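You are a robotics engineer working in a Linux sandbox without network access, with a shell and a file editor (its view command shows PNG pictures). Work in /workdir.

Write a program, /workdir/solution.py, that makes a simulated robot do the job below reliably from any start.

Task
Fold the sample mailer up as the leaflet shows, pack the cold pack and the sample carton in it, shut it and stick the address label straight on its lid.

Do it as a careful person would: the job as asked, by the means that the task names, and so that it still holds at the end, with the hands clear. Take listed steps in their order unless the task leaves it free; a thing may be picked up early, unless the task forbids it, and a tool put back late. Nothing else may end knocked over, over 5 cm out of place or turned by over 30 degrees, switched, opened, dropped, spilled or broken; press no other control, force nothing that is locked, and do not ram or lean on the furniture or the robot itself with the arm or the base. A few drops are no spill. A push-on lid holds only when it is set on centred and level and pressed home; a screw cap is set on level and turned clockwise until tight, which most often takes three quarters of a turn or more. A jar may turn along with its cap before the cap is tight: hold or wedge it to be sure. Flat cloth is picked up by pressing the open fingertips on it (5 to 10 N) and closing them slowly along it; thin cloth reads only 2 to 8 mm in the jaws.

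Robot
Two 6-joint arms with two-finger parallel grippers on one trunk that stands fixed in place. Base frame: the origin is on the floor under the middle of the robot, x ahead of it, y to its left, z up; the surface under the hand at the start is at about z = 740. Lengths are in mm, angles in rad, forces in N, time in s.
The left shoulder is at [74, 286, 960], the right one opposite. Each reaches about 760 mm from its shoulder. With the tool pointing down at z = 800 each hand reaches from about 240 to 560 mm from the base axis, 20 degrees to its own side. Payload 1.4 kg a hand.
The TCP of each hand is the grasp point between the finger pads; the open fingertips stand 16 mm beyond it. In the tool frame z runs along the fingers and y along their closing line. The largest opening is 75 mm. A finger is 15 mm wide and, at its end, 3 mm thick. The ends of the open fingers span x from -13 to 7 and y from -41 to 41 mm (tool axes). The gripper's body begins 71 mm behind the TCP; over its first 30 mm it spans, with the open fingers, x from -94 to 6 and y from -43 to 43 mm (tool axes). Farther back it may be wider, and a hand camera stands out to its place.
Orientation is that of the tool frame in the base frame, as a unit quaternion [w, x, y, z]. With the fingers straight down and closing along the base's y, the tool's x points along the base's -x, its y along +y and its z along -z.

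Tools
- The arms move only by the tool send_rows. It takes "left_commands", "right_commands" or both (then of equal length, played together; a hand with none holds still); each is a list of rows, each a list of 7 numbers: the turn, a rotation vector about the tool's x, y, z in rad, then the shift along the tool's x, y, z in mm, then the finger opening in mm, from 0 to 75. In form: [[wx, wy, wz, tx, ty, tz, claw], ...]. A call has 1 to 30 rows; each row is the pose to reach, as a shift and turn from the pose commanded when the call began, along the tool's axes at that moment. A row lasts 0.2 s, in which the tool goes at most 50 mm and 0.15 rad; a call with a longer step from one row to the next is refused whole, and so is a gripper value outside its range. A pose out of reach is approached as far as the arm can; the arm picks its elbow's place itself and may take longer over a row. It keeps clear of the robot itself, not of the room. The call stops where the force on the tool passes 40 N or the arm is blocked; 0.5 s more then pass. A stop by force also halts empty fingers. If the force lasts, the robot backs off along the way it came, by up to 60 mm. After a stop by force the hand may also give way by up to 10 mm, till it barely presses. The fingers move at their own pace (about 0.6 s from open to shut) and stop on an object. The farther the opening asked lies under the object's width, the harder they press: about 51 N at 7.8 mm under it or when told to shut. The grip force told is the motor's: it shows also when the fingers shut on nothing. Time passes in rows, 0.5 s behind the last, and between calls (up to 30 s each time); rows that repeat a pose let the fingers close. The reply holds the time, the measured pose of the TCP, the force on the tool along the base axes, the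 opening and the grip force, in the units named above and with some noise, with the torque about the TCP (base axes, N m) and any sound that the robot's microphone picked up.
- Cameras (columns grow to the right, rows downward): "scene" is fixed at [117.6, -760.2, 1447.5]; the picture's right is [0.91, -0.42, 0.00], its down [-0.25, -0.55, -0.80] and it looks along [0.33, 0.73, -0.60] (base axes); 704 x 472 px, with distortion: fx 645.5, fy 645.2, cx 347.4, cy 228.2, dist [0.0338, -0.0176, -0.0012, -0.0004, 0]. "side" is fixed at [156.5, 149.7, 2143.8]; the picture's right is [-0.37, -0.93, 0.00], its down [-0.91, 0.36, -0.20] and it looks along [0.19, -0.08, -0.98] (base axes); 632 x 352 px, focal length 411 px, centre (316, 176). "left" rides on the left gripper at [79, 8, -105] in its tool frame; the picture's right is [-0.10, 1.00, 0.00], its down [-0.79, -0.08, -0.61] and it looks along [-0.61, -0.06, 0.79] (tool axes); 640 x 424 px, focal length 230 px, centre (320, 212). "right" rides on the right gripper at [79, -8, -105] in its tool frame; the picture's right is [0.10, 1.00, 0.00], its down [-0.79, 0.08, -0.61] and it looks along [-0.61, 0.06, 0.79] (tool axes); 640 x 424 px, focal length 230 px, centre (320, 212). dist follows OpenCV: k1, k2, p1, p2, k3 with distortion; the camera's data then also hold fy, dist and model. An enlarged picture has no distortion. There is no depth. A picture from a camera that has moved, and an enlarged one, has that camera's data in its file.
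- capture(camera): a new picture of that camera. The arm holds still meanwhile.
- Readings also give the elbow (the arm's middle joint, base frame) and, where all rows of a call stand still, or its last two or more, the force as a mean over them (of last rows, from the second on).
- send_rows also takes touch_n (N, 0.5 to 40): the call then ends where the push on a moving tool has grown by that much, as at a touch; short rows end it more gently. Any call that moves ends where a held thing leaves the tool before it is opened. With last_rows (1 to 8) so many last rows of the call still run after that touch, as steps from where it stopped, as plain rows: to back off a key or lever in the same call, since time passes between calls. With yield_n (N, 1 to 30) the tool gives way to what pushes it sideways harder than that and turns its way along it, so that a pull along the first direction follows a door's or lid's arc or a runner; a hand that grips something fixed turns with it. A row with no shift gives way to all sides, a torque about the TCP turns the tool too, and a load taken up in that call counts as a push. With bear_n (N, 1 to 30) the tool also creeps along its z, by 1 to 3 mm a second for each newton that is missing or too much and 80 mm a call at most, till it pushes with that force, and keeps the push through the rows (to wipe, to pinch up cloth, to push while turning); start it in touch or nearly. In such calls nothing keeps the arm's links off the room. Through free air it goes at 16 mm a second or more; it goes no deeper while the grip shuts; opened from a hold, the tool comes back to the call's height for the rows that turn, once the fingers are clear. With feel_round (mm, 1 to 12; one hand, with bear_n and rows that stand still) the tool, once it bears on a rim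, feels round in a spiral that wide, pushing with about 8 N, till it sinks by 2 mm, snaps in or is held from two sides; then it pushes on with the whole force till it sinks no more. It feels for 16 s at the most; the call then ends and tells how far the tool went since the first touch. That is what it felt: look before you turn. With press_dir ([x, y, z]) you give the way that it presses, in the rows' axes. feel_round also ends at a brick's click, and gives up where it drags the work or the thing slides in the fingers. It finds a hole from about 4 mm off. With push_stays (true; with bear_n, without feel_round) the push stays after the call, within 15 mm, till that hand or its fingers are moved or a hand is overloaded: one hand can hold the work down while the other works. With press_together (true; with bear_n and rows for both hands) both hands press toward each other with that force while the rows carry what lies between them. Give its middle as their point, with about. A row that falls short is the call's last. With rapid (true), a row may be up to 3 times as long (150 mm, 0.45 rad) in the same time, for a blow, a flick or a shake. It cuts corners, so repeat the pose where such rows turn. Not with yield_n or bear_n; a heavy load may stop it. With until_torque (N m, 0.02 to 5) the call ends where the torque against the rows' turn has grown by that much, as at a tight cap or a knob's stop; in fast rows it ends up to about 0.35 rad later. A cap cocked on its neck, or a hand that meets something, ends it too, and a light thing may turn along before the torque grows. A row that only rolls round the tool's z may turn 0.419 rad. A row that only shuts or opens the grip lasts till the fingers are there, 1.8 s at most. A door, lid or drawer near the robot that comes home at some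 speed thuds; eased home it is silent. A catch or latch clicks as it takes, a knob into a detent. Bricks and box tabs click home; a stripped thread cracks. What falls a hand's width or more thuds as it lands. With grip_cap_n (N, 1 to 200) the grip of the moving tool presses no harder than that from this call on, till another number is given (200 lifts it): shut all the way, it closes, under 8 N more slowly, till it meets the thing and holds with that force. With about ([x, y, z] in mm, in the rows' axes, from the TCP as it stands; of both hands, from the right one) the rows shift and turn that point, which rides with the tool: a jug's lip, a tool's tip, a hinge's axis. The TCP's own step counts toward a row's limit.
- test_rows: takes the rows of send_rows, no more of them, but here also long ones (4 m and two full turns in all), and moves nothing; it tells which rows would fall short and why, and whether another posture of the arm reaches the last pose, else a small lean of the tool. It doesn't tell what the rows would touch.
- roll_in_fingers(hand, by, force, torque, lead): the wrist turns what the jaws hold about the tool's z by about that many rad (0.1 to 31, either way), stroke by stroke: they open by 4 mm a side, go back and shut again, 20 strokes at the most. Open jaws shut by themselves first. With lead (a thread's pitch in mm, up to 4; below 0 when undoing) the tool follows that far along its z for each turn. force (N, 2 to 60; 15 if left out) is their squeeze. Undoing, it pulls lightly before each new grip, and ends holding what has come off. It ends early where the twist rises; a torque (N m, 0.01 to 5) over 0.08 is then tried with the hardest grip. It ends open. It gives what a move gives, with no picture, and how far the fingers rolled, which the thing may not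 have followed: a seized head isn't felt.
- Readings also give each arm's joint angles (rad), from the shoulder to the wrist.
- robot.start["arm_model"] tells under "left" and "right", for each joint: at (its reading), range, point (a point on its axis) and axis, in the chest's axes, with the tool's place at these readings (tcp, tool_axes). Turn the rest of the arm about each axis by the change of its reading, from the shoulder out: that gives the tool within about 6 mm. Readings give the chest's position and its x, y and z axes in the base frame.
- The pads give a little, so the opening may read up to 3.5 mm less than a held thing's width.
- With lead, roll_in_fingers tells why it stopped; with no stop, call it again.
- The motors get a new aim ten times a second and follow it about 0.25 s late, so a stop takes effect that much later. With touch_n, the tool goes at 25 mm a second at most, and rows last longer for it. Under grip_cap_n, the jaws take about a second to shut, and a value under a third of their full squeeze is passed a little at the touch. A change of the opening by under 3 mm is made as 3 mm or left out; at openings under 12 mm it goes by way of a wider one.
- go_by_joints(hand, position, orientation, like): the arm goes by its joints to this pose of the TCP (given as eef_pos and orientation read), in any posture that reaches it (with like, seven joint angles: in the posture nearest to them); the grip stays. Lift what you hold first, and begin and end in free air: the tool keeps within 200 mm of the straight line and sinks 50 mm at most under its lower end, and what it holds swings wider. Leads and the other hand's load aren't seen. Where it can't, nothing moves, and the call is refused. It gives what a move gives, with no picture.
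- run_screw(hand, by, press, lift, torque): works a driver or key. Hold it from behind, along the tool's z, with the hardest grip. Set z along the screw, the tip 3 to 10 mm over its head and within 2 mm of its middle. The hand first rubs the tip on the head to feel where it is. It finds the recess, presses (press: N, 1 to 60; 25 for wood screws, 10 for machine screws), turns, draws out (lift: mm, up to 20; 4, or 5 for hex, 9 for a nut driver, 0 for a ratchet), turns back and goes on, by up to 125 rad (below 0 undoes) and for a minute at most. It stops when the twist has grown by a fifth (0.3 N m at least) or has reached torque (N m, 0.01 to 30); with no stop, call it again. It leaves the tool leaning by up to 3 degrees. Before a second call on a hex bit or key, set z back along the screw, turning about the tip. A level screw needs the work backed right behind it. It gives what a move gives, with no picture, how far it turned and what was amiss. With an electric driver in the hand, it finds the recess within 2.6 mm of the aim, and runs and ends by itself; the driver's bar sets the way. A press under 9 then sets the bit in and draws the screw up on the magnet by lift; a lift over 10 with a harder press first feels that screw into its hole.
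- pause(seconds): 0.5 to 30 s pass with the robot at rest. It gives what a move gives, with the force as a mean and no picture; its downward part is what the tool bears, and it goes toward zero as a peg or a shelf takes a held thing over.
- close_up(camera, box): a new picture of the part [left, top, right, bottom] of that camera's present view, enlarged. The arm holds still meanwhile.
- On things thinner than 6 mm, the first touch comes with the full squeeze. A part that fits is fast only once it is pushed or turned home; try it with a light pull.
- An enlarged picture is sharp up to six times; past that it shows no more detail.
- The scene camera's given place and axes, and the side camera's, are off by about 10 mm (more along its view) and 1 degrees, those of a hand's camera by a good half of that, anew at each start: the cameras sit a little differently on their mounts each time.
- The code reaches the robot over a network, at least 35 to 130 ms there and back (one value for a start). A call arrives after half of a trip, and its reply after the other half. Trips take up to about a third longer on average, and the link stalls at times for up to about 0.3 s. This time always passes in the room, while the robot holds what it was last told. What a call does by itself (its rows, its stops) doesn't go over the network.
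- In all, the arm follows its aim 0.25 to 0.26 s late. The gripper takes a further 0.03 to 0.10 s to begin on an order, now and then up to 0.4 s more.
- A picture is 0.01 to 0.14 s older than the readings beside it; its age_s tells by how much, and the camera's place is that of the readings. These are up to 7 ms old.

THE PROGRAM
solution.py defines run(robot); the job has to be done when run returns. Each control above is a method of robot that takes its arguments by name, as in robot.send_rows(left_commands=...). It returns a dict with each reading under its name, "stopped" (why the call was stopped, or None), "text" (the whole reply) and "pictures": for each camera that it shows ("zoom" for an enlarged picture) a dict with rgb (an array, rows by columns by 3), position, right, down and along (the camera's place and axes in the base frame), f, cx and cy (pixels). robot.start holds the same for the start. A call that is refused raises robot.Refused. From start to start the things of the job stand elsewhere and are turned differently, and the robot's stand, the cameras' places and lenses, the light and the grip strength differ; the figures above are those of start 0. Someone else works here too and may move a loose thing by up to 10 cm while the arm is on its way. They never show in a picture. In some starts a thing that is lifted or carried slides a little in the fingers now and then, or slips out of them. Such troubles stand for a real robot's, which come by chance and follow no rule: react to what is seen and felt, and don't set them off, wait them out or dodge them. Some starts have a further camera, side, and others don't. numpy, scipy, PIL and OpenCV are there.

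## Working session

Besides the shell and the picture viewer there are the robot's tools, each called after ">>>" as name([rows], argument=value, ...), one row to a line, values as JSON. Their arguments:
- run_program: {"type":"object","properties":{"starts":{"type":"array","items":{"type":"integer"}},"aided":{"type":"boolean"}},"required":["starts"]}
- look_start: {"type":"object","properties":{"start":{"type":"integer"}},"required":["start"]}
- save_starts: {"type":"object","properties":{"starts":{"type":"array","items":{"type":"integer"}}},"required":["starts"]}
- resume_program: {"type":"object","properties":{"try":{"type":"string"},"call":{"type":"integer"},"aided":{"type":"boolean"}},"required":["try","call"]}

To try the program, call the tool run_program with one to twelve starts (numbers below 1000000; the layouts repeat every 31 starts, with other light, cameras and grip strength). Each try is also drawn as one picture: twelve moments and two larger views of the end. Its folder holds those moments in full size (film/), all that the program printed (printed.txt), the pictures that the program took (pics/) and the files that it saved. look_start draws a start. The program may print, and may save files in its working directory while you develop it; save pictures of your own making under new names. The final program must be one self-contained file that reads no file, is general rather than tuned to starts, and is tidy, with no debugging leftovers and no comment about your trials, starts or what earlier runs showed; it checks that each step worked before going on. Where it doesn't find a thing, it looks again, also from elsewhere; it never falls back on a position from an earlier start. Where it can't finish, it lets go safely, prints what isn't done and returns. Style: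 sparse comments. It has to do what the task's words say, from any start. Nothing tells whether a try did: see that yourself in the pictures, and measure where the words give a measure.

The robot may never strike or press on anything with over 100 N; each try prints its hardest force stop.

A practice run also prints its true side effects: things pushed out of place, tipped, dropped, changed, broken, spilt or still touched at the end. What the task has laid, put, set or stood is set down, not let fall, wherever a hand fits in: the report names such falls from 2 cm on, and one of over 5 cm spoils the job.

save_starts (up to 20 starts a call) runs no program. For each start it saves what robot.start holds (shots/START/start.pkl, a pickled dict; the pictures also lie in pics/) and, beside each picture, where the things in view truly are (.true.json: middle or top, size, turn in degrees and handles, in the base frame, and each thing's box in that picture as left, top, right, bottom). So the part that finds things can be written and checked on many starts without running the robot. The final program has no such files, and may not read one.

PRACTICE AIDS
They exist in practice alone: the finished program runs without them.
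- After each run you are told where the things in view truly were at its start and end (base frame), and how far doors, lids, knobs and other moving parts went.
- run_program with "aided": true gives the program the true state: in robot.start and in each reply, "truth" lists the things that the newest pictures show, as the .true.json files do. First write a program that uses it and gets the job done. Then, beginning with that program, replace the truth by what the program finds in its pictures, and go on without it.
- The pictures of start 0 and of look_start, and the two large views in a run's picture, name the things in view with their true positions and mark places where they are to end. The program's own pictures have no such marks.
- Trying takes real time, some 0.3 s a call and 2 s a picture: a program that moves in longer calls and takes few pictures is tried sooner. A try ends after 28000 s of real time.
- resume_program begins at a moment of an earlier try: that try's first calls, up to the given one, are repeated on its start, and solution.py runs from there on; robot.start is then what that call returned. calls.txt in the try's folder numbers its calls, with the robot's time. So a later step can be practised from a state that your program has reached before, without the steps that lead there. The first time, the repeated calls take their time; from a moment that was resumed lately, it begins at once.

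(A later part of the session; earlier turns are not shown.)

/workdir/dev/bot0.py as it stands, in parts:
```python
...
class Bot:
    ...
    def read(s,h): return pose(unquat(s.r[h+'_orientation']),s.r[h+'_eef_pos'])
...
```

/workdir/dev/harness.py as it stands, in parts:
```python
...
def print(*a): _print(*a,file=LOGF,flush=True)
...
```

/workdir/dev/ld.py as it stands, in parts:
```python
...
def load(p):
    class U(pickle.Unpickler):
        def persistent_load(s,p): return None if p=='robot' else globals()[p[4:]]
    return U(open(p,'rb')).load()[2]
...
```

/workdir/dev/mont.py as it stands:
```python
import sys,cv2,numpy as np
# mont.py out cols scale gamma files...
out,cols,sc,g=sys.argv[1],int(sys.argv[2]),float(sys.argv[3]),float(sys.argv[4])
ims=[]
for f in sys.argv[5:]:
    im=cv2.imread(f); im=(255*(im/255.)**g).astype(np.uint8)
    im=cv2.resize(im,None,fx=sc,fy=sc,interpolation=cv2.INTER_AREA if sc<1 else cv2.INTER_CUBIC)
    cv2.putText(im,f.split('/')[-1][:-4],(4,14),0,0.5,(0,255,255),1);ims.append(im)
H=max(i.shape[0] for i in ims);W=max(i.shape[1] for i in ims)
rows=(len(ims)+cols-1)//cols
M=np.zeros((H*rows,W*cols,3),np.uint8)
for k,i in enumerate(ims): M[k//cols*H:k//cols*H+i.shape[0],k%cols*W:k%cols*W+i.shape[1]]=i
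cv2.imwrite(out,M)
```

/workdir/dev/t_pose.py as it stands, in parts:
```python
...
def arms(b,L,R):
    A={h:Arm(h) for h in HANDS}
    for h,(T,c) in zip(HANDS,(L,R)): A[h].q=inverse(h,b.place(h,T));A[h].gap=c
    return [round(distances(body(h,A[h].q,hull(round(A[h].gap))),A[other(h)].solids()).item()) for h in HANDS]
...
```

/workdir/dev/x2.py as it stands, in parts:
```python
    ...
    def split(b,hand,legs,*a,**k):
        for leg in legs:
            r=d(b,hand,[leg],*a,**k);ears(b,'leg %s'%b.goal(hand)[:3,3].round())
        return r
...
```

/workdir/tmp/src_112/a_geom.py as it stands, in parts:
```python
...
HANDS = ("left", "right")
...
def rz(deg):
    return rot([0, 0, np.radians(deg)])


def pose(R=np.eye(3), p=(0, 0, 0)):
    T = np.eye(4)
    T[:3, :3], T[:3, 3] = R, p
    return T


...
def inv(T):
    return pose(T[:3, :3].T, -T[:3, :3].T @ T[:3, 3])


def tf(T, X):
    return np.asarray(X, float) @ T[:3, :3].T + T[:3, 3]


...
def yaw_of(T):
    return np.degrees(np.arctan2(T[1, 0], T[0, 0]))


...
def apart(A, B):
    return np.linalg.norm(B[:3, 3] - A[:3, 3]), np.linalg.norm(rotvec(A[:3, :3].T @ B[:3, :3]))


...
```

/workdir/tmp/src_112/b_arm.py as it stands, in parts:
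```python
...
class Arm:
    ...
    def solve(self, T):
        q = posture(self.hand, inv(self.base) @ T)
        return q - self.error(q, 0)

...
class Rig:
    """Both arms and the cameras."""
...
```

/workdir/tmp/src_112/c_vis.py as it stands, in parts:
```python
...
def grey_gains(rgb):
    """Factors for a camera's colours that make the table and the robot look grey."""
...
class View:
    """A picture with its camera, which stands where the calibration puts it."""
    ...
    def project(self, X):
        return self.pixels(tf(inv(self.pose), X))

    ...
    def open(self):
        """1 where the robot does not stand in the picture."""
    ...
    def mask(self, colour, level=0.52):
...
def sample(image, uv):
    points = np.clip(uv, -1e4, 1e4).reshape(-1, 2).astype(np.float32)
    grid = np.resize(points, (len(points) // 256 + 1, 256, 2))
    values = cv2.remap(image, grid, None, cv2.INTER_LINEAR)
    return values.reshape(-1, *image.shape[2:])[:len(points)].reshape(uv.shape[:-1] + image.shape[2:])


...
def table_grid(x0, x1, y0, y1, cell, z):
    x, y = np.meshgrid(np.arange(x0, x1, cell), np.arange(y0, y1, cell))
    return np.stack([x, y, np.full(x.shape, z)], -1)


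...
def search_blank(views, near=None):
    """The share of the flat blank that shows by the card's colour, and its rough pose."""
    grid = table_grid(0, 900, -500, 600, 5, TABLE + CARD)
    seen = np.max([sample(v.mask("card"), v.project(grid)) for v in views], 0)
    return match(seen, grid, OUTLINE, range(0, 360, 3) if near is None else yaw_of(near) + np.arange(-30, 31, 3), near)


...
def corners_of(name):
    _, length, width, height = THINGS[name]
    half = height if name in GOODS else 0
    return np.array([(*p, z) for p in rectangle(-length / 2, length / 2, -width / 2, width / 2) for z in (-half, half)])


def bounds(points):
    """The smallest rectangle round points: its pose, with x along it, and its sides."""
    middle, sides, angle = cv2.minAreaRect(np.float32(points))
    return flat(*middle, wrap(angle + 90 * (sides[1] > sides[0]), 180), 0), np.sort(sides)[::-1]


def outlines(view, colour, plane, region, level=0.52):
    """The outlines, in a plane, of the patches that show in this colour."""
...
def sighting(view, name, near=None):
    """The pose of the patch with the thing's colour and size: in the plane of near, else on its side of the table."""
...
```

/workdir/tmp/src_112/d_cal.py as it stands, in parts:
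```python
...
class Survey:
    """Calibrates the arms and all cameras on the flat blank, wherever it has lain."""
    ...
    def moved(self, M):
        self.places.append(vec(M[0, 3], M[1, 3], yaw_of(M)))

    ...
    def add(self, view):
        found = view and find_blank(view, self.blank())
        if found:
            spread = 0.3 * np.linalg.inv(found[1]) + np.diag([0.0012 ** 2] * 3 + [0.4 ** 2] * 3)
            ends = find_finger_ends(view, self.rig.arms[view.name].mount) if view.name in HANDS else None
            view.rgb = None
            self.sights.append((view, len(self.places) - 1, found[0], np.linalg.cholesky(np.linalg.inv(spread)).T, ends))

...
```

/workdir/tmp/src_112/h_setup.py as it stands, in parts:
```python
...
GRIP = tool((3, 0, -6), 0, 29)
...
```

View /workdir/tmp/m1.png

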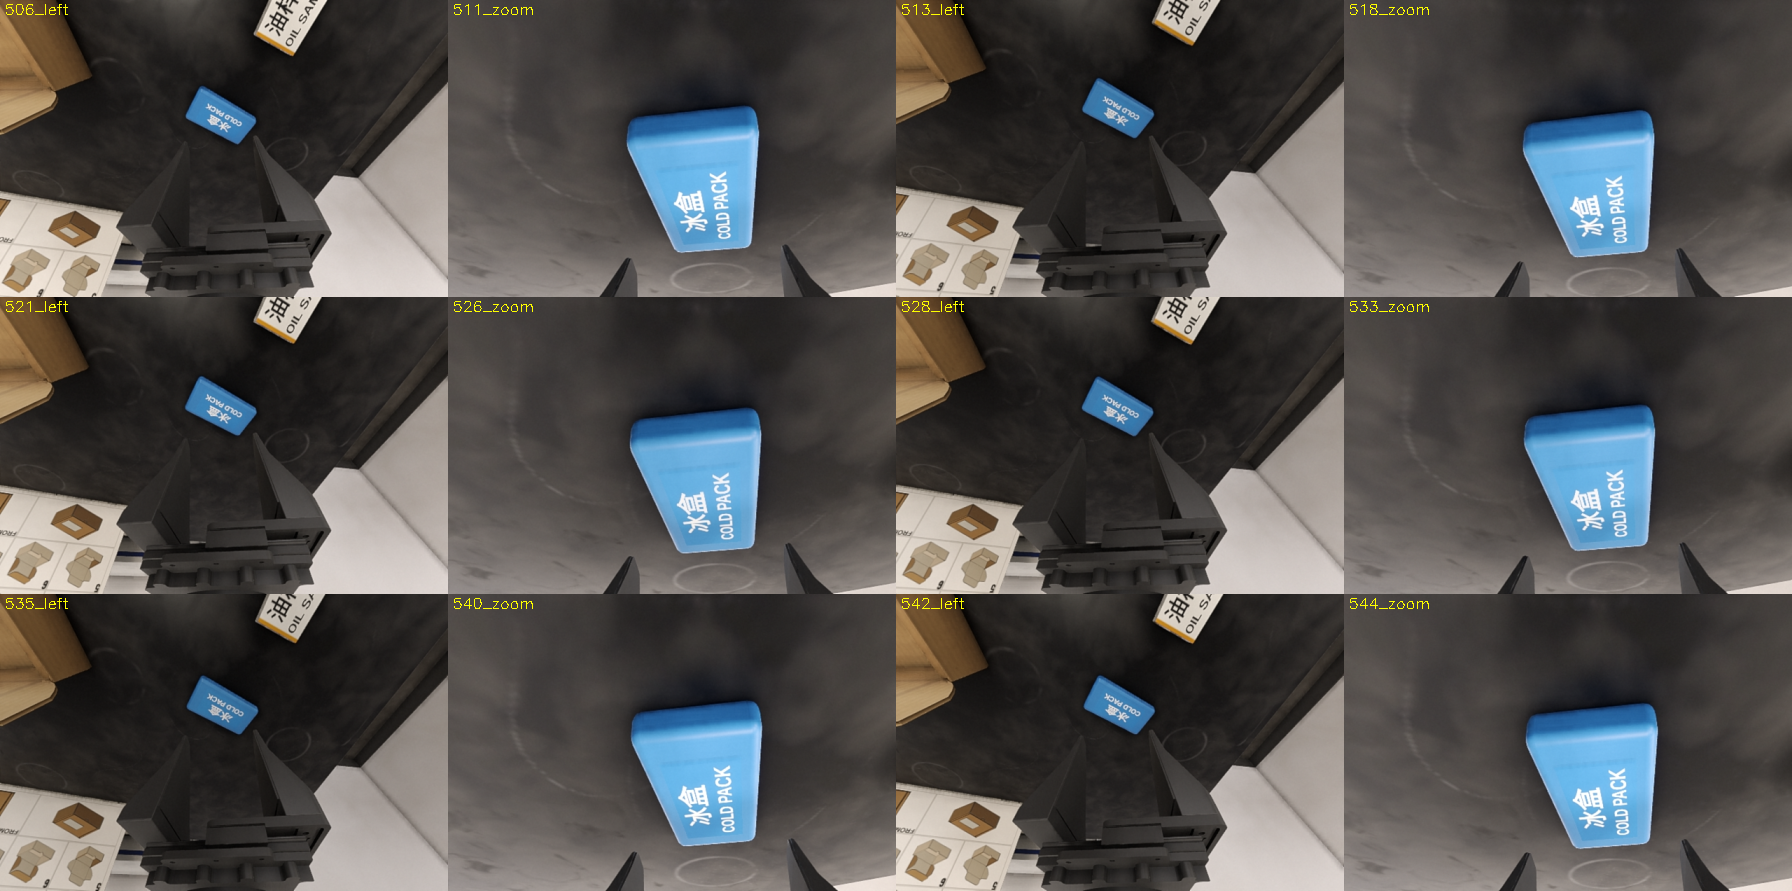

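```bash
cd /workdir; python - <<'E'
import sys,glob;sys.path.insert(0,'dev')
from opt import *
g=grey_gains(cv2.imread('runs/112_start112/pics/000_left.png')[:,:,::-1]);print(g*100)
for f in ('511_zoom','506_left'):
    im=np.clip(cv2.imread(f'runs/112_start112/pics/{f}.png')[:,:,::-1]*g,0,255)
    r,gg,b=np.moveaxis(cv2.GaussianBlur(im.astype(np.float32),(0,0),.8),-1,0)
    s=(b-r)/(b+1e-3)
    print(f,im.shape,np.histogram(s[b>50],np.arange(-.1,1,.05))[0])
    if f[0:3]=='511': print([(v,im[v,345].astype(int).tolist(),round(float(s[v,345]),2)) for v in range(150,370,20)])
# how blue do other things get, in many hand pictures
H=np.zeros(21,int)
for d in sorted(glob.glob('runs/112_start*')):
    g=grey_gains(cv2.imread(d+'/pics/000_left.png')[:,:,::-1]);h=np.zeros(20,int)
    for f in sorted(glob.glob(d+'/pics/*_left.png'))[:40]:
        im=np.clip(cv2.imread(f)[:,:,::-1]*g,0,255);r,gg,b=np.moveaxis(cv2.GaussianBlur(im.astype(np.float32),(0,0),.8),-1,0)
        s=(b-r)/(b+1e-3);h+=np.histogram(s[b>50],np.arange(0,1.01,.05))[0]
    print(d[-8:],h//100)
E
grep -n '"blue"\|mask(' src/*.py
```

```text
[ 93.5 100.  104.4]
511_zoom (424, 640, 3) [   104  71691 115994   2665    968    673    559    586    777   1132   1307   1363   3829  10469   4178    626    723   4503    397      0      0]
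[(150, [21, 24, 30], 0.3), (170, [35, 100, 165], 0.79), (190, [62, 145, 206], 0.7), (210, [107, 186, 245], 0.56), (230, [105, 184, 243], 0.57), (250, [101, 187, 248], 0.59), (270, [99, 183, 244], 0.59), (290, [237, 255, 255], 0.09), (310, [219, 250, 255], 0.19), (330, [86, 146, 195], 0.52), (350, [101, 165, 216], 0.53)]
506_left (424, 640, 3) [ 2416 24745 57450  5324   116    87   107   133   124   105    96    93   111   223   577  2163   907    19     2     0     0]
start103 [10277   162    49    70    28    26    25    25    28    29    33    36    41    68   140   101    12     1     0     0]
start107 [4783   44   74  103   26   24   19   17   19   20   21   27   42   68  195   90   47   12    0    0]
start108 [7265   46   59   59   21   19   20   18   22   23   27   37   56   93  310  170   53    4    0    0]
start109 [8593 8562  136   66   73   20   21   20   14   15   18   25   44   74  143  125   75    3    0    0]
start111 [8799  763   64  175   28   24   21   17   18   19   23   27   41   55  161  154   45    2    0    0]
start112 [12657  1772    97    45    21    27    25    20    20    23    30    42    79   284   152    25    18     0     0     0]
start114 [14350   209    52   121    21    17    18    22    19    16    18    26    32    43   119   161    54    19     0     0]
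start116 [9039 8083  225   95   64   50   45   47   45   36   32   34   43   74  166  140   48    4    0    0]
start117 [9857 1633   95   38   17   17   13   12   13   13   17   20   25   29   18   22   25    2    0    0]
start118 [6830   49   75   90   18   17   18   16   13   11   13   15   19   46   48   11    1    0    0    0]
start120 [11348  3699   143    66    30    30    26    26    26    23    32    45    67   126   103    74    13     1     0     0]
start121 [8916  264   56  102   26   24   20   17   17   19   23   35   51   95  157  108   35    4    0    0]
src/c_vis.py:65:    def mask(self, colour, level=0.52):
src/c_vis.py:137:    seen = np.max([sample(v.mask("card"), v.project(grid)) for v in views], 0)
src/c_vis.py:192:    found, card = [], view.mask("card")
src/c_vis.py:211:THINGS = {"cold pack": ("blue", 100, 54, 9), "sample carton": ("white", 96, 52, 9.5), LABEL: ("white", 90, 44, 76)}
src/c_vis.py:229:    mask = (sample(view.mask(colour, level), view.project(tf(plane, grid))) > 0.5).astype(np.uint8)
src/c_vis.py:265:        shown = view.open() * (1 - cv2.dilate(view.mask("card"), np.ones((3, 3))))
src/c_vis.py:272:    return find_straight_edge(views, [v.mask("white") for v in views], (570, 900, -500, 600), 400, 21)
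src/e_fit.py:30:        self.card, self.open = view.mask("card"), view.open()
src/j_pack.py:84:    shown = sample(view.mask(colour), view.project(tf(b.rig.tip("left") @ inv(GRIP), grid))).mean(0) > 0.6
src/l_label.py:155:    mask = cv2.morphologyEx(view.mask("white").astype(np.uint8), cv2.MORPH_CLOSE, disc)
```

```bash
cd /workdir; sed -n 1,400p src/i_fold.py
```

```text
# ---------------------------------------------------------------- folding

LIFTED = "left back ear"
BLANK_HOLD = tool((-40, 80, CARD), 42, 31)
FLOOR_HOLD = tool((-58, -25, CARD), 20, 40, -30)


def ear_grip(front=0.0, back=0.0):
    """The left hand's grip on the back ear, with the creases before it at these angles."""
    angles = {LIFTED: np.interp(front, (20, 60), (32, 21)), "back": back}
    return hinged(-59, front) @ frame(LIFTED, angles) @ tool((-99, 92, CARD / 2), -5, 90, 90)


def lift_ear(b):
    """Walks the ear up by its edge, so that a finger fits under it."""
    def edge(angle, out, up=0):
        return raised(tool(spot(LIFTED, {LIFTED: angle}, -140.4 - out, 84, 0), 0, 8, 90), up)

    def inward(angle):
        return 6 * frame(LIFTED, {LIFTED: angle})[:3, 0]

    down = -2.5 * UP
    b.approach("left", 0, edge(0, 16, 50), to(edge(0, 16, 15), 20), to(edge(0, 16, -1), 5), to(force=down))
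    b.do("left", [to(edge(0, 2, -1), 4, down + (2.5, 0, 0)), to(force=down + (4.5, 0, 0)), to(force=inward(0) + down / 2, hold=1),
                  to(force=inward(0)), *[to(edge(k, 2), 3, inward(k)) for k in (9, 18, 27, 36, 45)],
                  to(edge(45, 8), 8), to(edge(45, 22), 10), to(edge(22, 28, 20), 20)], braced=True)
    b.bent(LIFTED, 24)


@insisting("the back ear could not be gripped", 4)
def take_ear(b, hand="left"):
    if b.angles[LIFTED] < 12:
        if not b.held():
            b.hold("right", BLANK_HOLD, 18)
        lift_ear(b)
        b.look([hand], LIFTED)
    grip = ear_grip()
    wide = shift(*12 * grip[:3, 1] * np.sign(grip[2, 1])) @ grip
    b.approach("left", 34, shift(-62, 0, 25) @ wide, to(shift(-58, 0, 0) @ wide, 10), to(wide, 8))
    b.do("left", [to(grip, 4, claw=0, hold=3)])
    if b.pinches("left"):
        b.angles[LIFTED] = 32
        b.lift_off("right")
        return True
    b.let_go("left", 34, 60)
    b.look(["left"], LIFTED)
    return False


@insisting("the front wall does not stay up")
def crease_front(b):
    """Holds the front wall down and swings the rest of the blank up about its crease."""
    def lifted(k):
        return ear_grip(front=k), rx(k), (b.moment("front", k) + 40 * np.cos(np.radians(k))) / 151 * UP

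    if not b.pinches("left"):
        b.let_go("left", 34, 60)
        take_ear(b)
    b.hold("right", tool((-20, -88, CARD), 30, 32, -30), 12)
    b.sweep("left", [[lifted(k) for k in ks] for ks in ((10, 20, 30), (40, 50, 60), (70, 78))], 12)
    b.bent("front", 78)
    b.do("left", [to(ear_grip(front=k), 15) for k in (68, 58, 48, 38)])
    held = b.goal("right")
    b.do("right", b.eased("right") + [to(hinged(-59, -15) @ backed(held, 20), 8), to(raised(backed(held, 60), 30), 20)])
    b.do("left", [to(ear_grip(front=k), 12) for k in (28, 18, 8, 0)])
    b.look(["right"], "front")
    return b.angles["front"] > 22


@insisting("the back wall does not lift")
def lever_back(b):
    """Levers the back wall up by its ear, so that a finger fits under it."""
    def levered(k):
        return ear_grip(back=k), rx(k), 0.8 * b.moment("back", k) / 34 * UP

    if not b.pinches("left"):
        take_ear(b)
    b.hold("right", FLOOR_HOLD, 18)
    b.sweep("left", [[levered(15), levered(30)], [levered(44)]], 3)
    b.bent("back", 44)
    rest = ear_grip(back=b.angles["back"])
    b.do("left", [to(rest, 4), to(claw=24, hold=2), to(backed(rest, 50), 10)], braced=True)
    b.angles[LIFTED] = 17
    b.look(["left"], "back", LIFTED)
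    return b.angles["back"] > 10


def back_push(b, angle, drag=None):
    """The stage of a sweep that has the back wall at this angle."""
    y, slope = np.interp(angle, (55, 114), (122, 118)), np.interp(angle, (35, 48, 90, 114, 158), (24, 19, 19, 25, 37))
    drag = np.interp(angle, (45, 80, 124, 140, 158), (0, 0.3, 0.35, 0.3, 0.15)) if drag is None else drag
    force = (b.moment("back", angle) + 35 * np.cos(np.radians(angle)) + 56 * max(0, angle - 135)) / (y - 59)
    return against("back" if y < 122 else "lid", {"back": angle}, -66, y, 5, 90 - slope, 90), rx(angle), force * vec(0, -drag, 1)


def behind_back(b, angle):
    return shift(0, 15, 0) @ back_push(b, angle - 4)[0]


def aside(T, distance, height=0):
    """The pushing finger drawn out to the side, with the hand swung round toward the front."""
    return shift(-distance, 0, height) @ about(T[:3, 3], rz(distance / 5)) @ T


def release_back(b, angle):
    """Lets the back wall spring back from this angle."""
    b.bent("back", angle + 2)
    clear = behind_back(b, b.angles["back"] - 6)
    easing = [back_push(b, k, 0.2) for k in np.arange(angle - 13, b.angles["back"], -14)]
    b.do("left", [to(T, 10, R @ push) for T, R, push in easing]
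         + [to(clear, 8), to(aside(clear, 110), 20), to(aside(clear, 130, 60), 30)], braced=True)
    b.lift_off("right", 70)
    b.look(HANDS, "back", "lid", "left back ear", "right back ear")


@insisting("the back wall does not come up")
def raise_back(b):
    """Slips a finger under the back wall and bends that over until the lid nears the holding hand."""
    def under(x, z):
        return tool((x, 122, z), 5, 63, 90)

    if not b.rig.arms["right"].force.any():
        b.hold("right", FLOOR_HOLD, 18)
    mouth = under(-115, 4)
    b.approach("left", 0, aside(mouth, 60, 26), to(aside(mouth, 35), 10), to(mouth, 8))
    b.do("left", [to(under(-85, 4), 6, (1, 0, 0.3)), to(under(-64, 7), 5, (1.5, 0, 1))])
    b.sweep("left", [[back_push(b, k) for k in ks] for ks in ((35,), (45, 55), (68, 80), (92, 104), (114,), (114,))])
    release_back(b, 114)
    return b.angles["back"] > 42


@insisting("the back wall does not stay up")
def crease_back(b):
    """Bends the back wall on and keeps it there until it takes a set, with the mailer held beside the lid's way."""
    fetch(b, 18)
    rest = min(75, b.angles["back"])
    start = behind_back(b, rest)
    b.hold("right", tool((-184, 0, CARD), 45, 18, 45), 25)
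    b.approach("left", 0, aside(start, 110), to(start, 12))
    strokes = (rest + 5, (rest + 90) / 2, 85), (100, 112), (124, 134), (142, 147), (151,), (151,)
    b.sweep("left", [[back_push(b, k) for k in ks] for ks in strokes])
    b.rig.wait(30)
    b.bent("back", 168)
    release_back(b, 151)
    return b.angles["back"] > 78


def front_grip(angle, slant=0.0):
    """The grip on the front wall at this angle, or the hand astride it while it leans out farther by the slant."""
    height = min(33, 62 * np.cos(np.radians(slant)) - 20)
    out = 62 * np.sin(np.radians(slant)) + height * np.tan(np.radians(slant))
    return hinged(-59, 90 - angle) @ tool((-42, -59 - out / 2, height), 0, 36)


@insisting("the front wall could not be gripped")
def take_front(b, hand):
    """Grips the front wall, stands it upright and holds the mailer down by it."""
    angle = max(84, b.angles["front"])
    slant = min(60, angle - b.angles["front"])
    around = front_grip(angle, slant)
    b.approach(hand, 38 + slant / 4, backed(around, 70), to(backed(around, 35), 15), to(around, 8))
    righting = [to(front_grip(angle, k), 4, claw=5 + k / 2, hold=1) for k in np.arange(slant, 15, -11)]
    if b.do(hand, righting + [to(front_grip(angle), 4, -4 * UP, claw=0, hold=4)]) and b.pinches(hand):
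        b.do(hand, [to(front_grip(90.5), 4, -6 * UP, hold=2)])
        b.angles["front"] = 90
        return True
    b.let_go(hand, 38)
    b.look([hand], "front")
    return False


def pull_to_site(b):
    def room_for(hand):
        return min(ease(hand, [M @ for_hand(hand, front_grip(86))], b.room.solids() + mailer_solids(M, b.angles), hull(38, 72))
                   for M in (b.M, b.sites[b.stage]))

    front, hand = b.angles["front"], best((room_for(hand) + 0.1 * SIDE[hand], hand) for hand in HANDS)[1]
    take_front(b, hand)
    b.shove(hand, 6)
    b.do(hand, [to(front_grip(max(80, front)), 4, -3 * UP)])
    b.let_go(hand, 38)
    b.angles["front"] = front
    b.look(HANDS, "front")


def fetch(b, within):
    """Brings an open mailer that no hand holds to its site, if it lies farther off than this."""
    if not b.fetching and b.angles["lid"] < 45 and b.off_site(within):
        b.fetching = True
        try:
            push_to_site(b) if b.angles["front"] < 15 else pull_to_site(b)
        finally:
            b.fetching = False


def raise_walls(b):
    b.hold("right", BLANK_HOLD, 18)
    b.look(["left"])
    lift_ear(b)
    take_ear(b)
    b.move_on("left", take_ear, 0)
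    crease_front(b)
    lever_back(b)
    raise_back(b)
    b.next_stage()
    crease_back(b)
    take_front(b, "left")
    b.look(["right"], "front")


@insisting("an ear does not stay in")
def fold_ear(b, hand, wall):
    """Presses an ear flat against its wall, twice, so that it springs back to a right angle."""
    ear, model = f"{hand} {wall} ear", f"left {wall} ear"
    end = 172 if wall == "back" else 166

    def pushed(k, share=1.0):
        angles = {**b.angles, model: k}
        if wall == "back":
            y, attitude = np.interp(k, (90, 140), (72, 66)), (np.interp(k, (0, 90, 165), (0, 30, 45)), 55, 75)
        else:
            y, attitude = -76, (np.interp(k, (0, 90, 165), (-10, 15, 6)), 45, 85)
        push = share * b.moment(ear, k) / 42 * vec(0.2, 0, 1)
        return against(model, angles, -127, y, *attitude), frame(model, angles)[:3, :3], push

    start = pushed(np.clip(b.angles[ear] - 18, -30, -22))[0]
    start[2, 3] = max(start[2, 3], 6)
    b.approach(hand, 0, raised(backed(start, 60), 30), to(backed(start, 40), 20), to(start, 10))
    strokes = (0, 20, 40), (60, 80, 100), (120, 140), (155, end), (end, 145, 130, 145, 160, end), (end,)
    b.sweep(hand, [[pushed(k) for k in ks] for ks in strokes], 8)
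    back = [pushed(*stage) for stage in ((145, 0.4), (120, 0.2), (95, 0), (70, 0))]
    b.do(hand, [to(T, 12, R @ push) for T, R, push in back] + [to(raised(backed(back[-1][0], 50), 30), 20)], braced=True)
    b.bent(ear, end - 4)
    if wall == "back":
        b.angles["back"] = min(b.angles["back"], 70)
    b.look([hand], ear)
    return b.angles[ear] > 78


def stand_back(b, hand):
    """Draws the back wall upright again by its ear, which turns in a light grip."""
    def grip(angle):
        return tool(spot(LIFTED, {"back": angle, LIFTED: 90}, -122, 76), 0, 0, 90, 40)

    start = grip(b.angles["back"])
    b.approach(hand, 32, backed(start, 95), to(backed(start, 45), 15), to(start, 7, hold=1))
    b.do(hand, [to(claw=0, hold=8)], grip_cap_n=8)
    if b.pinches(hand):
        pulls = (77, 3.7, 0), (84, 5, 0), (91, 6, 2), (93, 9, 15)
        b.do(hand, [to(grip(k), 3, rx(k) @ vec(0, -0.9, 0.4) * force, hold=hold)
                    for k, force, hold in pulls if k > b.angles["back"]], braced=True)
        b.angles["back"] = 86
    b.let_go(hand, 32, 95)
    b.look([hand], f"{hand} back ear")


def fold_ears(b):
    """Each hand folds the ears on its side while the other one holds the front wall."""
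    for hand in ("right", "left"):
        b.move_on(other(hand), take_front)
        for wall in ("back", "front"):
            fold_ear(b, hand, wall)
        if hand == "right":
            take_front(b, "right")
            b.let_go("left", 38)
            b.look(["left"])


def wall_grip(z, gap=9.4, tilt=0):
    """The hand astride a side wall, its outer finger on the outer face."""
    return tool((gap / 2 - 89.8, -12, z), 0, tilt, 90, 19)


@insisting("a side wall could not be gripped")
def take_wall(b, hand):
    b.approach(hand, 30, backed(wall_grip(18), 80), to(wall_grip(18), 8))
    if b.do(hand, [to(claw=0, hold=4), to(force=-10 * UP, hold=1)]) and b.pinches(hand):
        return True
    b.let_go(hand)
    b.look([hand])
    return False


def seat_tabs(b, hand):
    """Draws the inner wall down in a light grip until its tabs click into the floor."""
    for grip, push in ((7, 14), (7, 14), (10, 19), (12, 22)):
        b.do(hand, [to(claw=0, hold=7)], grip_cap_n=grip)
        b.do(hand, [to(wall_grip(12), 2, -0.85 * push * UP, hold=1), to(wall_grip(6), 2, -push * UP, hold=2)])
        if "click" in b.rig.heard:
            break
        b.do(hand, [to(force=-3 * UP), to(claw=17, hold=3), to(wall_grip(22), 4, hold=1)], grip_cap_n=200)
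        b.do(hand, [to(claw=0, hold=5)])
    b.do(hand, [to(force=-10 * UP, claw=0, hold=4)], grip_cap_n=200)
    return "click" in b.rig.heard


def press_top(b, hand, T):
    """Presses a side wall's tabs home from above."""
    b.hold(hand, T, 25)
    b.lift_off(hand)


def get_under(b, hand):
    """Slips the shut fingers under a flat side wall, while the other hand tips the mailer."""
    holder, under = other(hand), tool((-195, -12, 6), 0, 46, 90, 19)
    held = b.goal(holder)
    b.travel(hand, b.place(hand, shift(-40, 0, 45) @ under), 0)
    b.do(holder, [to(force=-4 * UP), to(about((-88, 0, 0), ry(-8)) @ held, 5, hold=1)])
    b.do(hand, [to(shift(-38, 0, 0) @ under, 12), to(under, 8)], free=True)
    b.do(holder, [to(held, 5), to(force=-12 * UP, hold=1)])
    b.angles[hand + " outer"] = 6
    b.look([], hand + " outer")


def right_again(b, hand):
    """Stands up a side wall that has sprung half open, with one finger outside it and the other over the inner wall."""
    def astride(angle, gap, tilt, out=0):
        T = tool(spot("left outer", {"left outer": angle}, -126, -12, -out), 0, tilt, 90, 19)
        return shift(*gap / 2 * T[:3, 1] * np.sign(T[0, 1])) @ T

    start = astride(b.angles[hand + " outer"], 75, 52, 12)
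    b.approach(hand, 75, backed(start, 70), to(start, 10))
    stages = (65, 75, 50), (88, 68, 46), (90, 56, 42), (90, 44, 36)
    b.do(hand, [to(astride(k, gap, tilt), 5, (k / 25, 0, 0), gap) for k, gap, tilt in stages], braced=True)


@insisting("a side wall does not lock")
def roll_side(b, hand):
    """Raises the outer wall, rolls the inner one in over the ears and keeps hold of both."""
    outer, top, inner = (f"{hand} {part}" for part in ("outer", "top", "inner"))

    def pushed(up, over, tilt, gap=0, s=25, pull=0.0):
        angles = {"left outer": up, "left top": over / 2, "left inner": over / 2}
        place = ("left inner", angles, -158.1 - s, -12)
        T = against(*place, 0, tilt, 90, 19) if up + over < 190 else tool(spot(*place, 0), 0, tilt, 90, 19)
        raising = b.moment(outer, up) / (s + 3 + 63 * np.cos(np.radians(over))) if over < 30 else 0
        force = max(b.moment(top, over / 2) / (s + 3), raising)
        return shift(*-gap / 2 * T[:3, 1] * np.sign(T[0, 1])) @ T, frame("left inner", angles)[:3, :3], force * vec(-pull, 0, 1)

    if b.angles[outer] < 25:
        for _ in range(4):
            if b.angles["back"] < (83 if hand == "left" else 76):
                with contextlib.suppress(Miss):
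                    stand_back(b, hand)
        get_under(b, hand)
        b.sweep(hand, [[pushed(20, 3, 46, s=40), pushed(35, 6, 45, s=40), pushed(50, 14, 45, s=30)],
                       [pushed(65, 24, 44), pushed(80, 40, 40)]], 8)
        T, R, push = pushed(80, 40, 40, 44)
        b.do(hand, [to(between(b.goal(hand), T, i / 4), 8, R @ push, claw=11 * i) for i in (1, 2, 3, 4)])
        b.sweep(hand, [[pushed(88, 62, 34, 44, pull=0.2), pushed(90, 90, 26, 44, pull=0.3)]], 7)
    else:
        right_again(b, hand)
    b.sweep(hand, [[pushed(90, 110, 20, 44, 28, 0.2), pushed(90, 128, 14, 44, 32)]], 7)
    b.do(hand, [to(wall_grip(28, 44, 6), 4, -3 * UP), to(wall_grip(18, 44), 4, -2 * UP, hold=1)])
    b.rig.heard = ""
    for _ in range(3):
        closing = [to(wall_grip(18, gap), 3, claw=gap) for gap in (36, 28, 20) if gap < b.gap(hand)]
        if b.do(hand, closing + [to(wall_grip(18), 3, claw=0, hold=4)]):
            break
    b.angles.update(dict.fromkeys((outer, top, inner, f"{hand} front ear", f"{hand} back ear"), 90))
    for _ in range(3):
        if seat_tabs(b, hand):
            break
        b.let_go(hand, 44, 100)
        b.look([hand], outer, inner, "back")
        if b.angles[outer] < 80:
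            b.angles.update({top: 30, inner: 30})
            b.look([hand], outer, top, inner)
            return False
        with contextlib.suppress(Trouble):
            press_top(b, hand, wall_grip(67, 13.6))
        take_wall(b, hand)
    b.angles.update(dict.fromkeys((outer, inner, "front", "back"), 90))
    return True


def roll_sides(b):
    roll_side(b, "left")
    b.let_go("right", 38)
    b.look(["right"], "right front ear", "right back ear")
    b.move_on("left", take_wall)
    roll_side(b, "right")
    b.let_go("right")
    b.move_on("left", take_wall)
    b.let_go("left")
    b.look(HANDS, "lid")
    for hand in HANDS:
        press_top(b, hand, tool((-82.5, -2, 67), 0, 0, 0, 12))
        b.lookout(hand)
    walls = "front", "back", "left outer", "right outer"
    b.look(HANDS, "lid", *walls)
    if min(b.angles[wall] for wall in walls) < 80:
        raise Trouble("the walls have sprung open")
    b.angles.update(dict.fromkeys(walls, 90))
    b.look([], "lid")
```

```bash
cd /workdir; cat > dev/t_cp.py <<'E'
import sys,json,glob,pickle;sys.path.insert(0,'/workdir/dev')
from opt import *
run,st=sys.argv[1],sys.argv[2]
class R: start=pickle.load(open(f'shots/{st}/start.pkl','rb'))
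rig=Rig(R)
def pic(f):
    p=json.load(open(f));p['rgb']=cv2.imread(f[:-4]+'png')[:,:,::-1].copy();return p
# calibrate from the first tour
M=search_blank(rig.lenses.values())[1];sv=Survey(rig);sv.moved(M)
files=sorted(glob.glob(f'runs/{run}/pics/*.json'))
def view(f):
    n,name=f.split('/')[-1][:-5].split('_');p=pic(f)
    if name=='zoom':
        name=min(rig.mounts,key=lambda k:np.linalg.norm(rig.lenses[k].told[:3,3]-p['position']))
        if np.linalg.norm(rig.lenses[name].told[:3,3]-p['position'])>5: name=sys.argv[3]
    v=View(p,name,rig)
    if name in HANDS:
        a=rig.arms[name];a.sense=np.sign(v.q-a.q);a.q=v.q;a.gap=60;v=View(p,name,rig)
    return v
k=0
for f in files:
    if f.split('/')[-1][:3]=='000': continue
    if 'scene' in f: break
    sv.add(view(f))
print(sv.solve(),[(s[0].name,s[4] is not None) for s in sv.sights]);print(sv.unknowns/sv.spread)
E
cat > tmp/x.py <<'E'
exec(open('/workdir/dev/t_cp.py').read())
name='cold pack'
for a,z in (('506','511'),('513','518'),('542','544')):
    T=sighting(view(f'runs/{run}/pics/{a}_left.json'),name);print('far',T[:3,3],yaw_of(T))
    v=view(f'runs/{run}/pics/{z}_zoom.json')
    T=min([T,T@pose(rz(180))],key=lambda P:apart(P@GRIP,v.pose@inv(rig.arms['left'].mount))[1])
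    S=sighting(v,name,T);print('near',S if S is None else ((inv(T)@S)[:3,3],yaw_of(inv(T)@S)))
    eye=tf(inv(T),v.pose[:3,3])
    for o in outlines(v,'blue',T,(-90,90,-70,70)):
        seen,sides=bounds(o);print(seen[:2,3],yaw_of(seen),sides,cv2.contourArea(cv2.convexHull(o))/sides.prod(),eye)
        X=tf(np.eye(4),corners_of(name));d=(eye+(X-eye)*eye[2]/(eye[2]-X[:,2:]))[:,:2];print(np.ptp(d[1::2],axis=0),np.ptp(d,axis=0),d.min(0),d.max(0),o.min(0),o.max(0))
    g=table_grid(-90,90,-70,70,.33,0);cv2.imwrite(f'tmp/r{z}.png',np.hstack([sample(v.rgb,v.project(tf(T,g)))[:,:,::-1],255*np.repeat(sample(v.mask('blue'),v.project(tf(T,g)))[...,None],3,2)]))
E
echo
```

```text
(no output)
```

>>> save_starts(starts=[112,118])

```text
shots/112: start.pkl, pics/000_scene.true.json, pics/000_right.true.json, pics/000_left.true.json, pics/000_side.true.json
shots/118: start.pkl, pics/000_scene.true.json, pics/000_right.true.json, pics/000_left.true.json, pics/000_side.true.json
```

```bash
cd /workdir; python tmp/x.py 112_start112 112 left
```

```text
True [('scene', False), ('side', False), ('left', False), ('left', False), ('left', True), ('left', False), ('left', False), ('left', False), ('right', False), ('right', False), ('right', False), ('right', False), ('right', False), ('right', False), ('scene', False), ('side', False)]
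[ 0.8  0.3  0.1 -0.5  0.8  0.9 -0.3  0.1  0.3  0.8 -1.7 -1.1  0.1 -2.9 -0.3 -0.1 -0.6  0.2 -0.5  0.1  0.1  0.5  0.4  0.4  0.9 -0.6 -0.1 -0.8 -0.2  2.8  0.  -3.1 -0.2  0.3  0.2 -0.7 -0.1 -0.5 -0.9
 -0.5 -0.2  0.6 -0.9 -2.2  0.4  2.2 -0.9 -0. ]
far [457.9 393.9 749. ] 66.61477661132812
near (array([-6.7,  3.6,  0. ]), np.float64(3.6181364900003054e-16))
[4.  2.5] 0.0 [114.  55.] 0.9661881977671452 [-131.5   14.1   98.3]
[110.1  59.4] [125.1  59.4] [-56.8 -31.1] [68.3 28.3] [-53. -25.] [61. 30.]
far [456.6 393.7 749. ] 66.41297149658203
near (array([-3.7,  1.6,  0. ]), np.float64(2.3479049876628167e-16))
[6.  0.5] 0.0 [116.  55.] 0.9687304075235109 [-132.6   12.2  100.3]
[109.9  59.3] [124.8  59.3] [-56.8 -30.9] [68.  28.5] [-52. -27.] [64. 28.]
far [456.5 393.3 749. ] 66.37062072753906
near (array([-5. ,  0.5,  0. ]), np.float64(1.2482609923631166e-15))
[ 5.  -0.5] 0.0 [116.  55.] 0.9718652037617554 [-133.1   10.8   98.4]
[110.1  59.4] [125.4  59.4] [-57.  -30.8] [68.4 28.6] [-53. -28.] [63. 27.][ WARN:0@2.966] global loadsave.cpp:1063 imwrite_ Unsupported depth image for selected encoder is fallbacked to CV_8U.
```

View /workdir/tmp/r511.png

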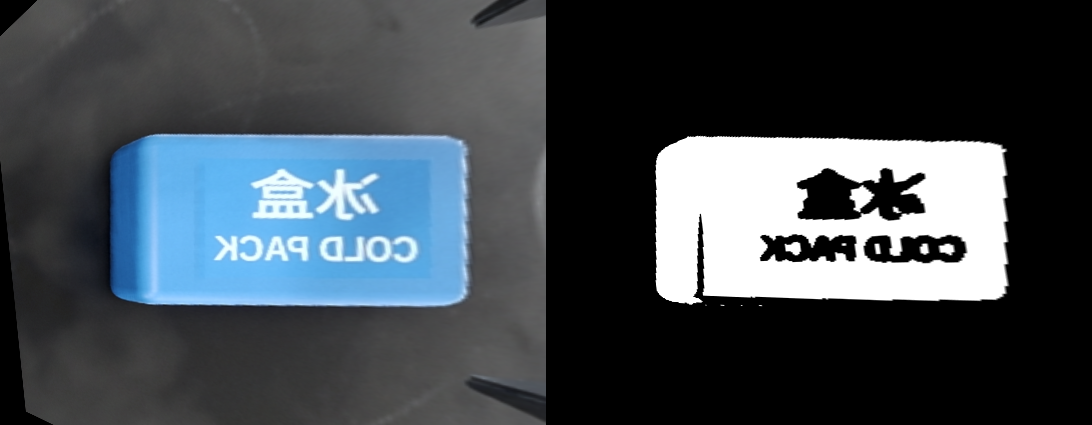

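```bash
cd /workdir; cat > dev/pl.py <<'E'
import sys,glob,json,numpy as np
# lists the pictures of a run by camera
run=sys.argv[1];lo=int(sys.argv[2]) if len(sys.argv)>2 else 0
P={k:np.array(json.load(open(f))['position']) for k in('scene','side') for f in glob.glob(f'runs/{run}/pics/000_{k}.json')}
o=[]
for f in sorted(glob.glob(f'runs/{run}/pics/*.json')):
    n,name=f.split('/')[-1][:-5].split('_')
    if int(n)<lo: continue
    p=np.array(json.load(open(f))['position'])
    c=[k for k in P if np.linalg.norm(P[k]-p)<5]
    o.append(n+':'+(c[0][:2] if c else name[0]+'(%d,%d,%d)'%tuple(p)))
print(' '.join(o))
E
python dev/pl.py 112_start118 330; awk '$1>325{printf "%s:%s%s ", $1,$2,($4=="send_rows"?"":"c")}' runs/112_start118/calls.txt; ls runs/112_start118/film
```

```text
340:z(351,265,828) 341:z(367,-126,1034) 342:sc 343:si 350:z(374,309,1038) 351:z(348,-87,823) 352:sc 353:si 361:z(383,246,1036) 362:z(354,-147,821) 363:sc 364:si 377:z(382,249,1040) 378:z(353,-147,820) 379:sc 380:si 391:z(385,248,1040) 393:z(354,-147,820) 394:sc 395:si 402:z(384,248,1036) 403:z(354,-148,820) 404:sc 405:si 413:z(387,249,1036) 414:z(353,-148,819) 415:sc 416:si 421:z(298,297,801) 422:z(355,-144,822) 423:sc 424:si 453:z(381,250,1036) 454:z(354,-144,823) 455:sc 456:si 457:z(382,250,1036) 458:z(354,-144,823) 459:sc 460:si 487:z(380,250,1037) 488:z(354,-143,824) 489:sc 490:si 491:z(382,251,1038) 492:z(354,-143,824) 493:sc 494:si 522:z(383,251,1038) 523:z(354,-143,824) 524:sc 525:si 526:z(384,251,1038) 527:z(354,-143,824) 528:sc 529:si
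326:641.0 327:642.7 328:645.5 329:646.3 330:649.3 331:653.9 332:654.0c 333:654.2c 334:654.3c 335:654.4c 336:659.3 337:661.3 338:663.8 339:666.0 340:667.5 341:668.9 342:671.5 343:672.3 344:675.4 345:680.3 346:680.4c 347:680.5c 348:680.6c 349:680.7c 350:686.3 351:689.3 352:691.9 353:697.5 354:701.4 355:705.1 356:705.3c 357:705.4c 358:705.5c 359:705.6c 360:711.2 361:714.3 362:718.5 363:723.7 364:727.5 365:731.3 366:731.4c 367:731.5c 368:731.6c 369:731.8c 370:737.7 371:739.7 372:742.1 373:743.9 374:744.0c 375:744.2c 376:744.3c 377:744.4c 378:749.8 379:752.2 380:753.7 381:755.7 382:757.3 383:759.7 384:762.8 385:765.0 386:767.5 387:770.3 388:772.3 389:774.5 390:777.4 391:780.2 392:782.2 393:784.4 394:787.2 395:790.0 396:792.1 397:794.3 398:797.1 399:799.9 400:801.9 401:803.7 402:808.0 403:811.7 404:811.9c 405:812.0c 406:812.1c 407:812.2c 408:814.4c 409:814.5c 410:814.6c 411:814.8c 412:821.2 413:823.3 414:826.5 415:828.5 416:831.0 417:834.0 418:836.2 419:838.6 420:842.0 421:844.2 422:846.4 423:849.2 424:852.0 425:854.1 426:856.3 427:859.1 428:861.9 429:863.9 430:866.1 431:869.0 432:871.8 433:873.8 434:875.6 435:879.6 436:883.4 437:883.5c 438:883.6c 439:883.7c 440:883.8c 441:886.2c 442:886.3c 443:886.4c 444:886.5c 445:893.0 446:895.0 447:898.2 448:900.2 449:902.7 450:905.7 451:907.9 452:910.3 453:913.3 454:915.3 455:917.5 456:920.3 457:923.1 458:925.1 459:927.4 460:930.2 461:933.0 462:935.0 463:937.2 464:940.1 465:942.9 466:944.9 467:946.7 468:950.8 469:954.5 470:954.6c 471:954.7c 472:954.9c 473:955.0c 474:957.3c 475:957.4c 476:957.5c 477:957.6c 478:963.2 479:968.5 480:974.2 481:975.8 00_0s.png
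01_43s.png
02_71s.png
03_103s.png
04_161s.png
05_226s.png
06_291s.png
07_412s.png
08_578s.png
09_757s.png
10_844s.png
11_976s.png
```

```bash
cd /workdir; P=runs/112_start118/pics; python dev/mont.py tmp/m1.png 3 0.95 0.8 $P/{377,391,402,413,421,423,453,455,456}_zoom.png runs/112_start118/film/{09,10}*.png $P/522_zoom.png
```

```text
(no output)
```

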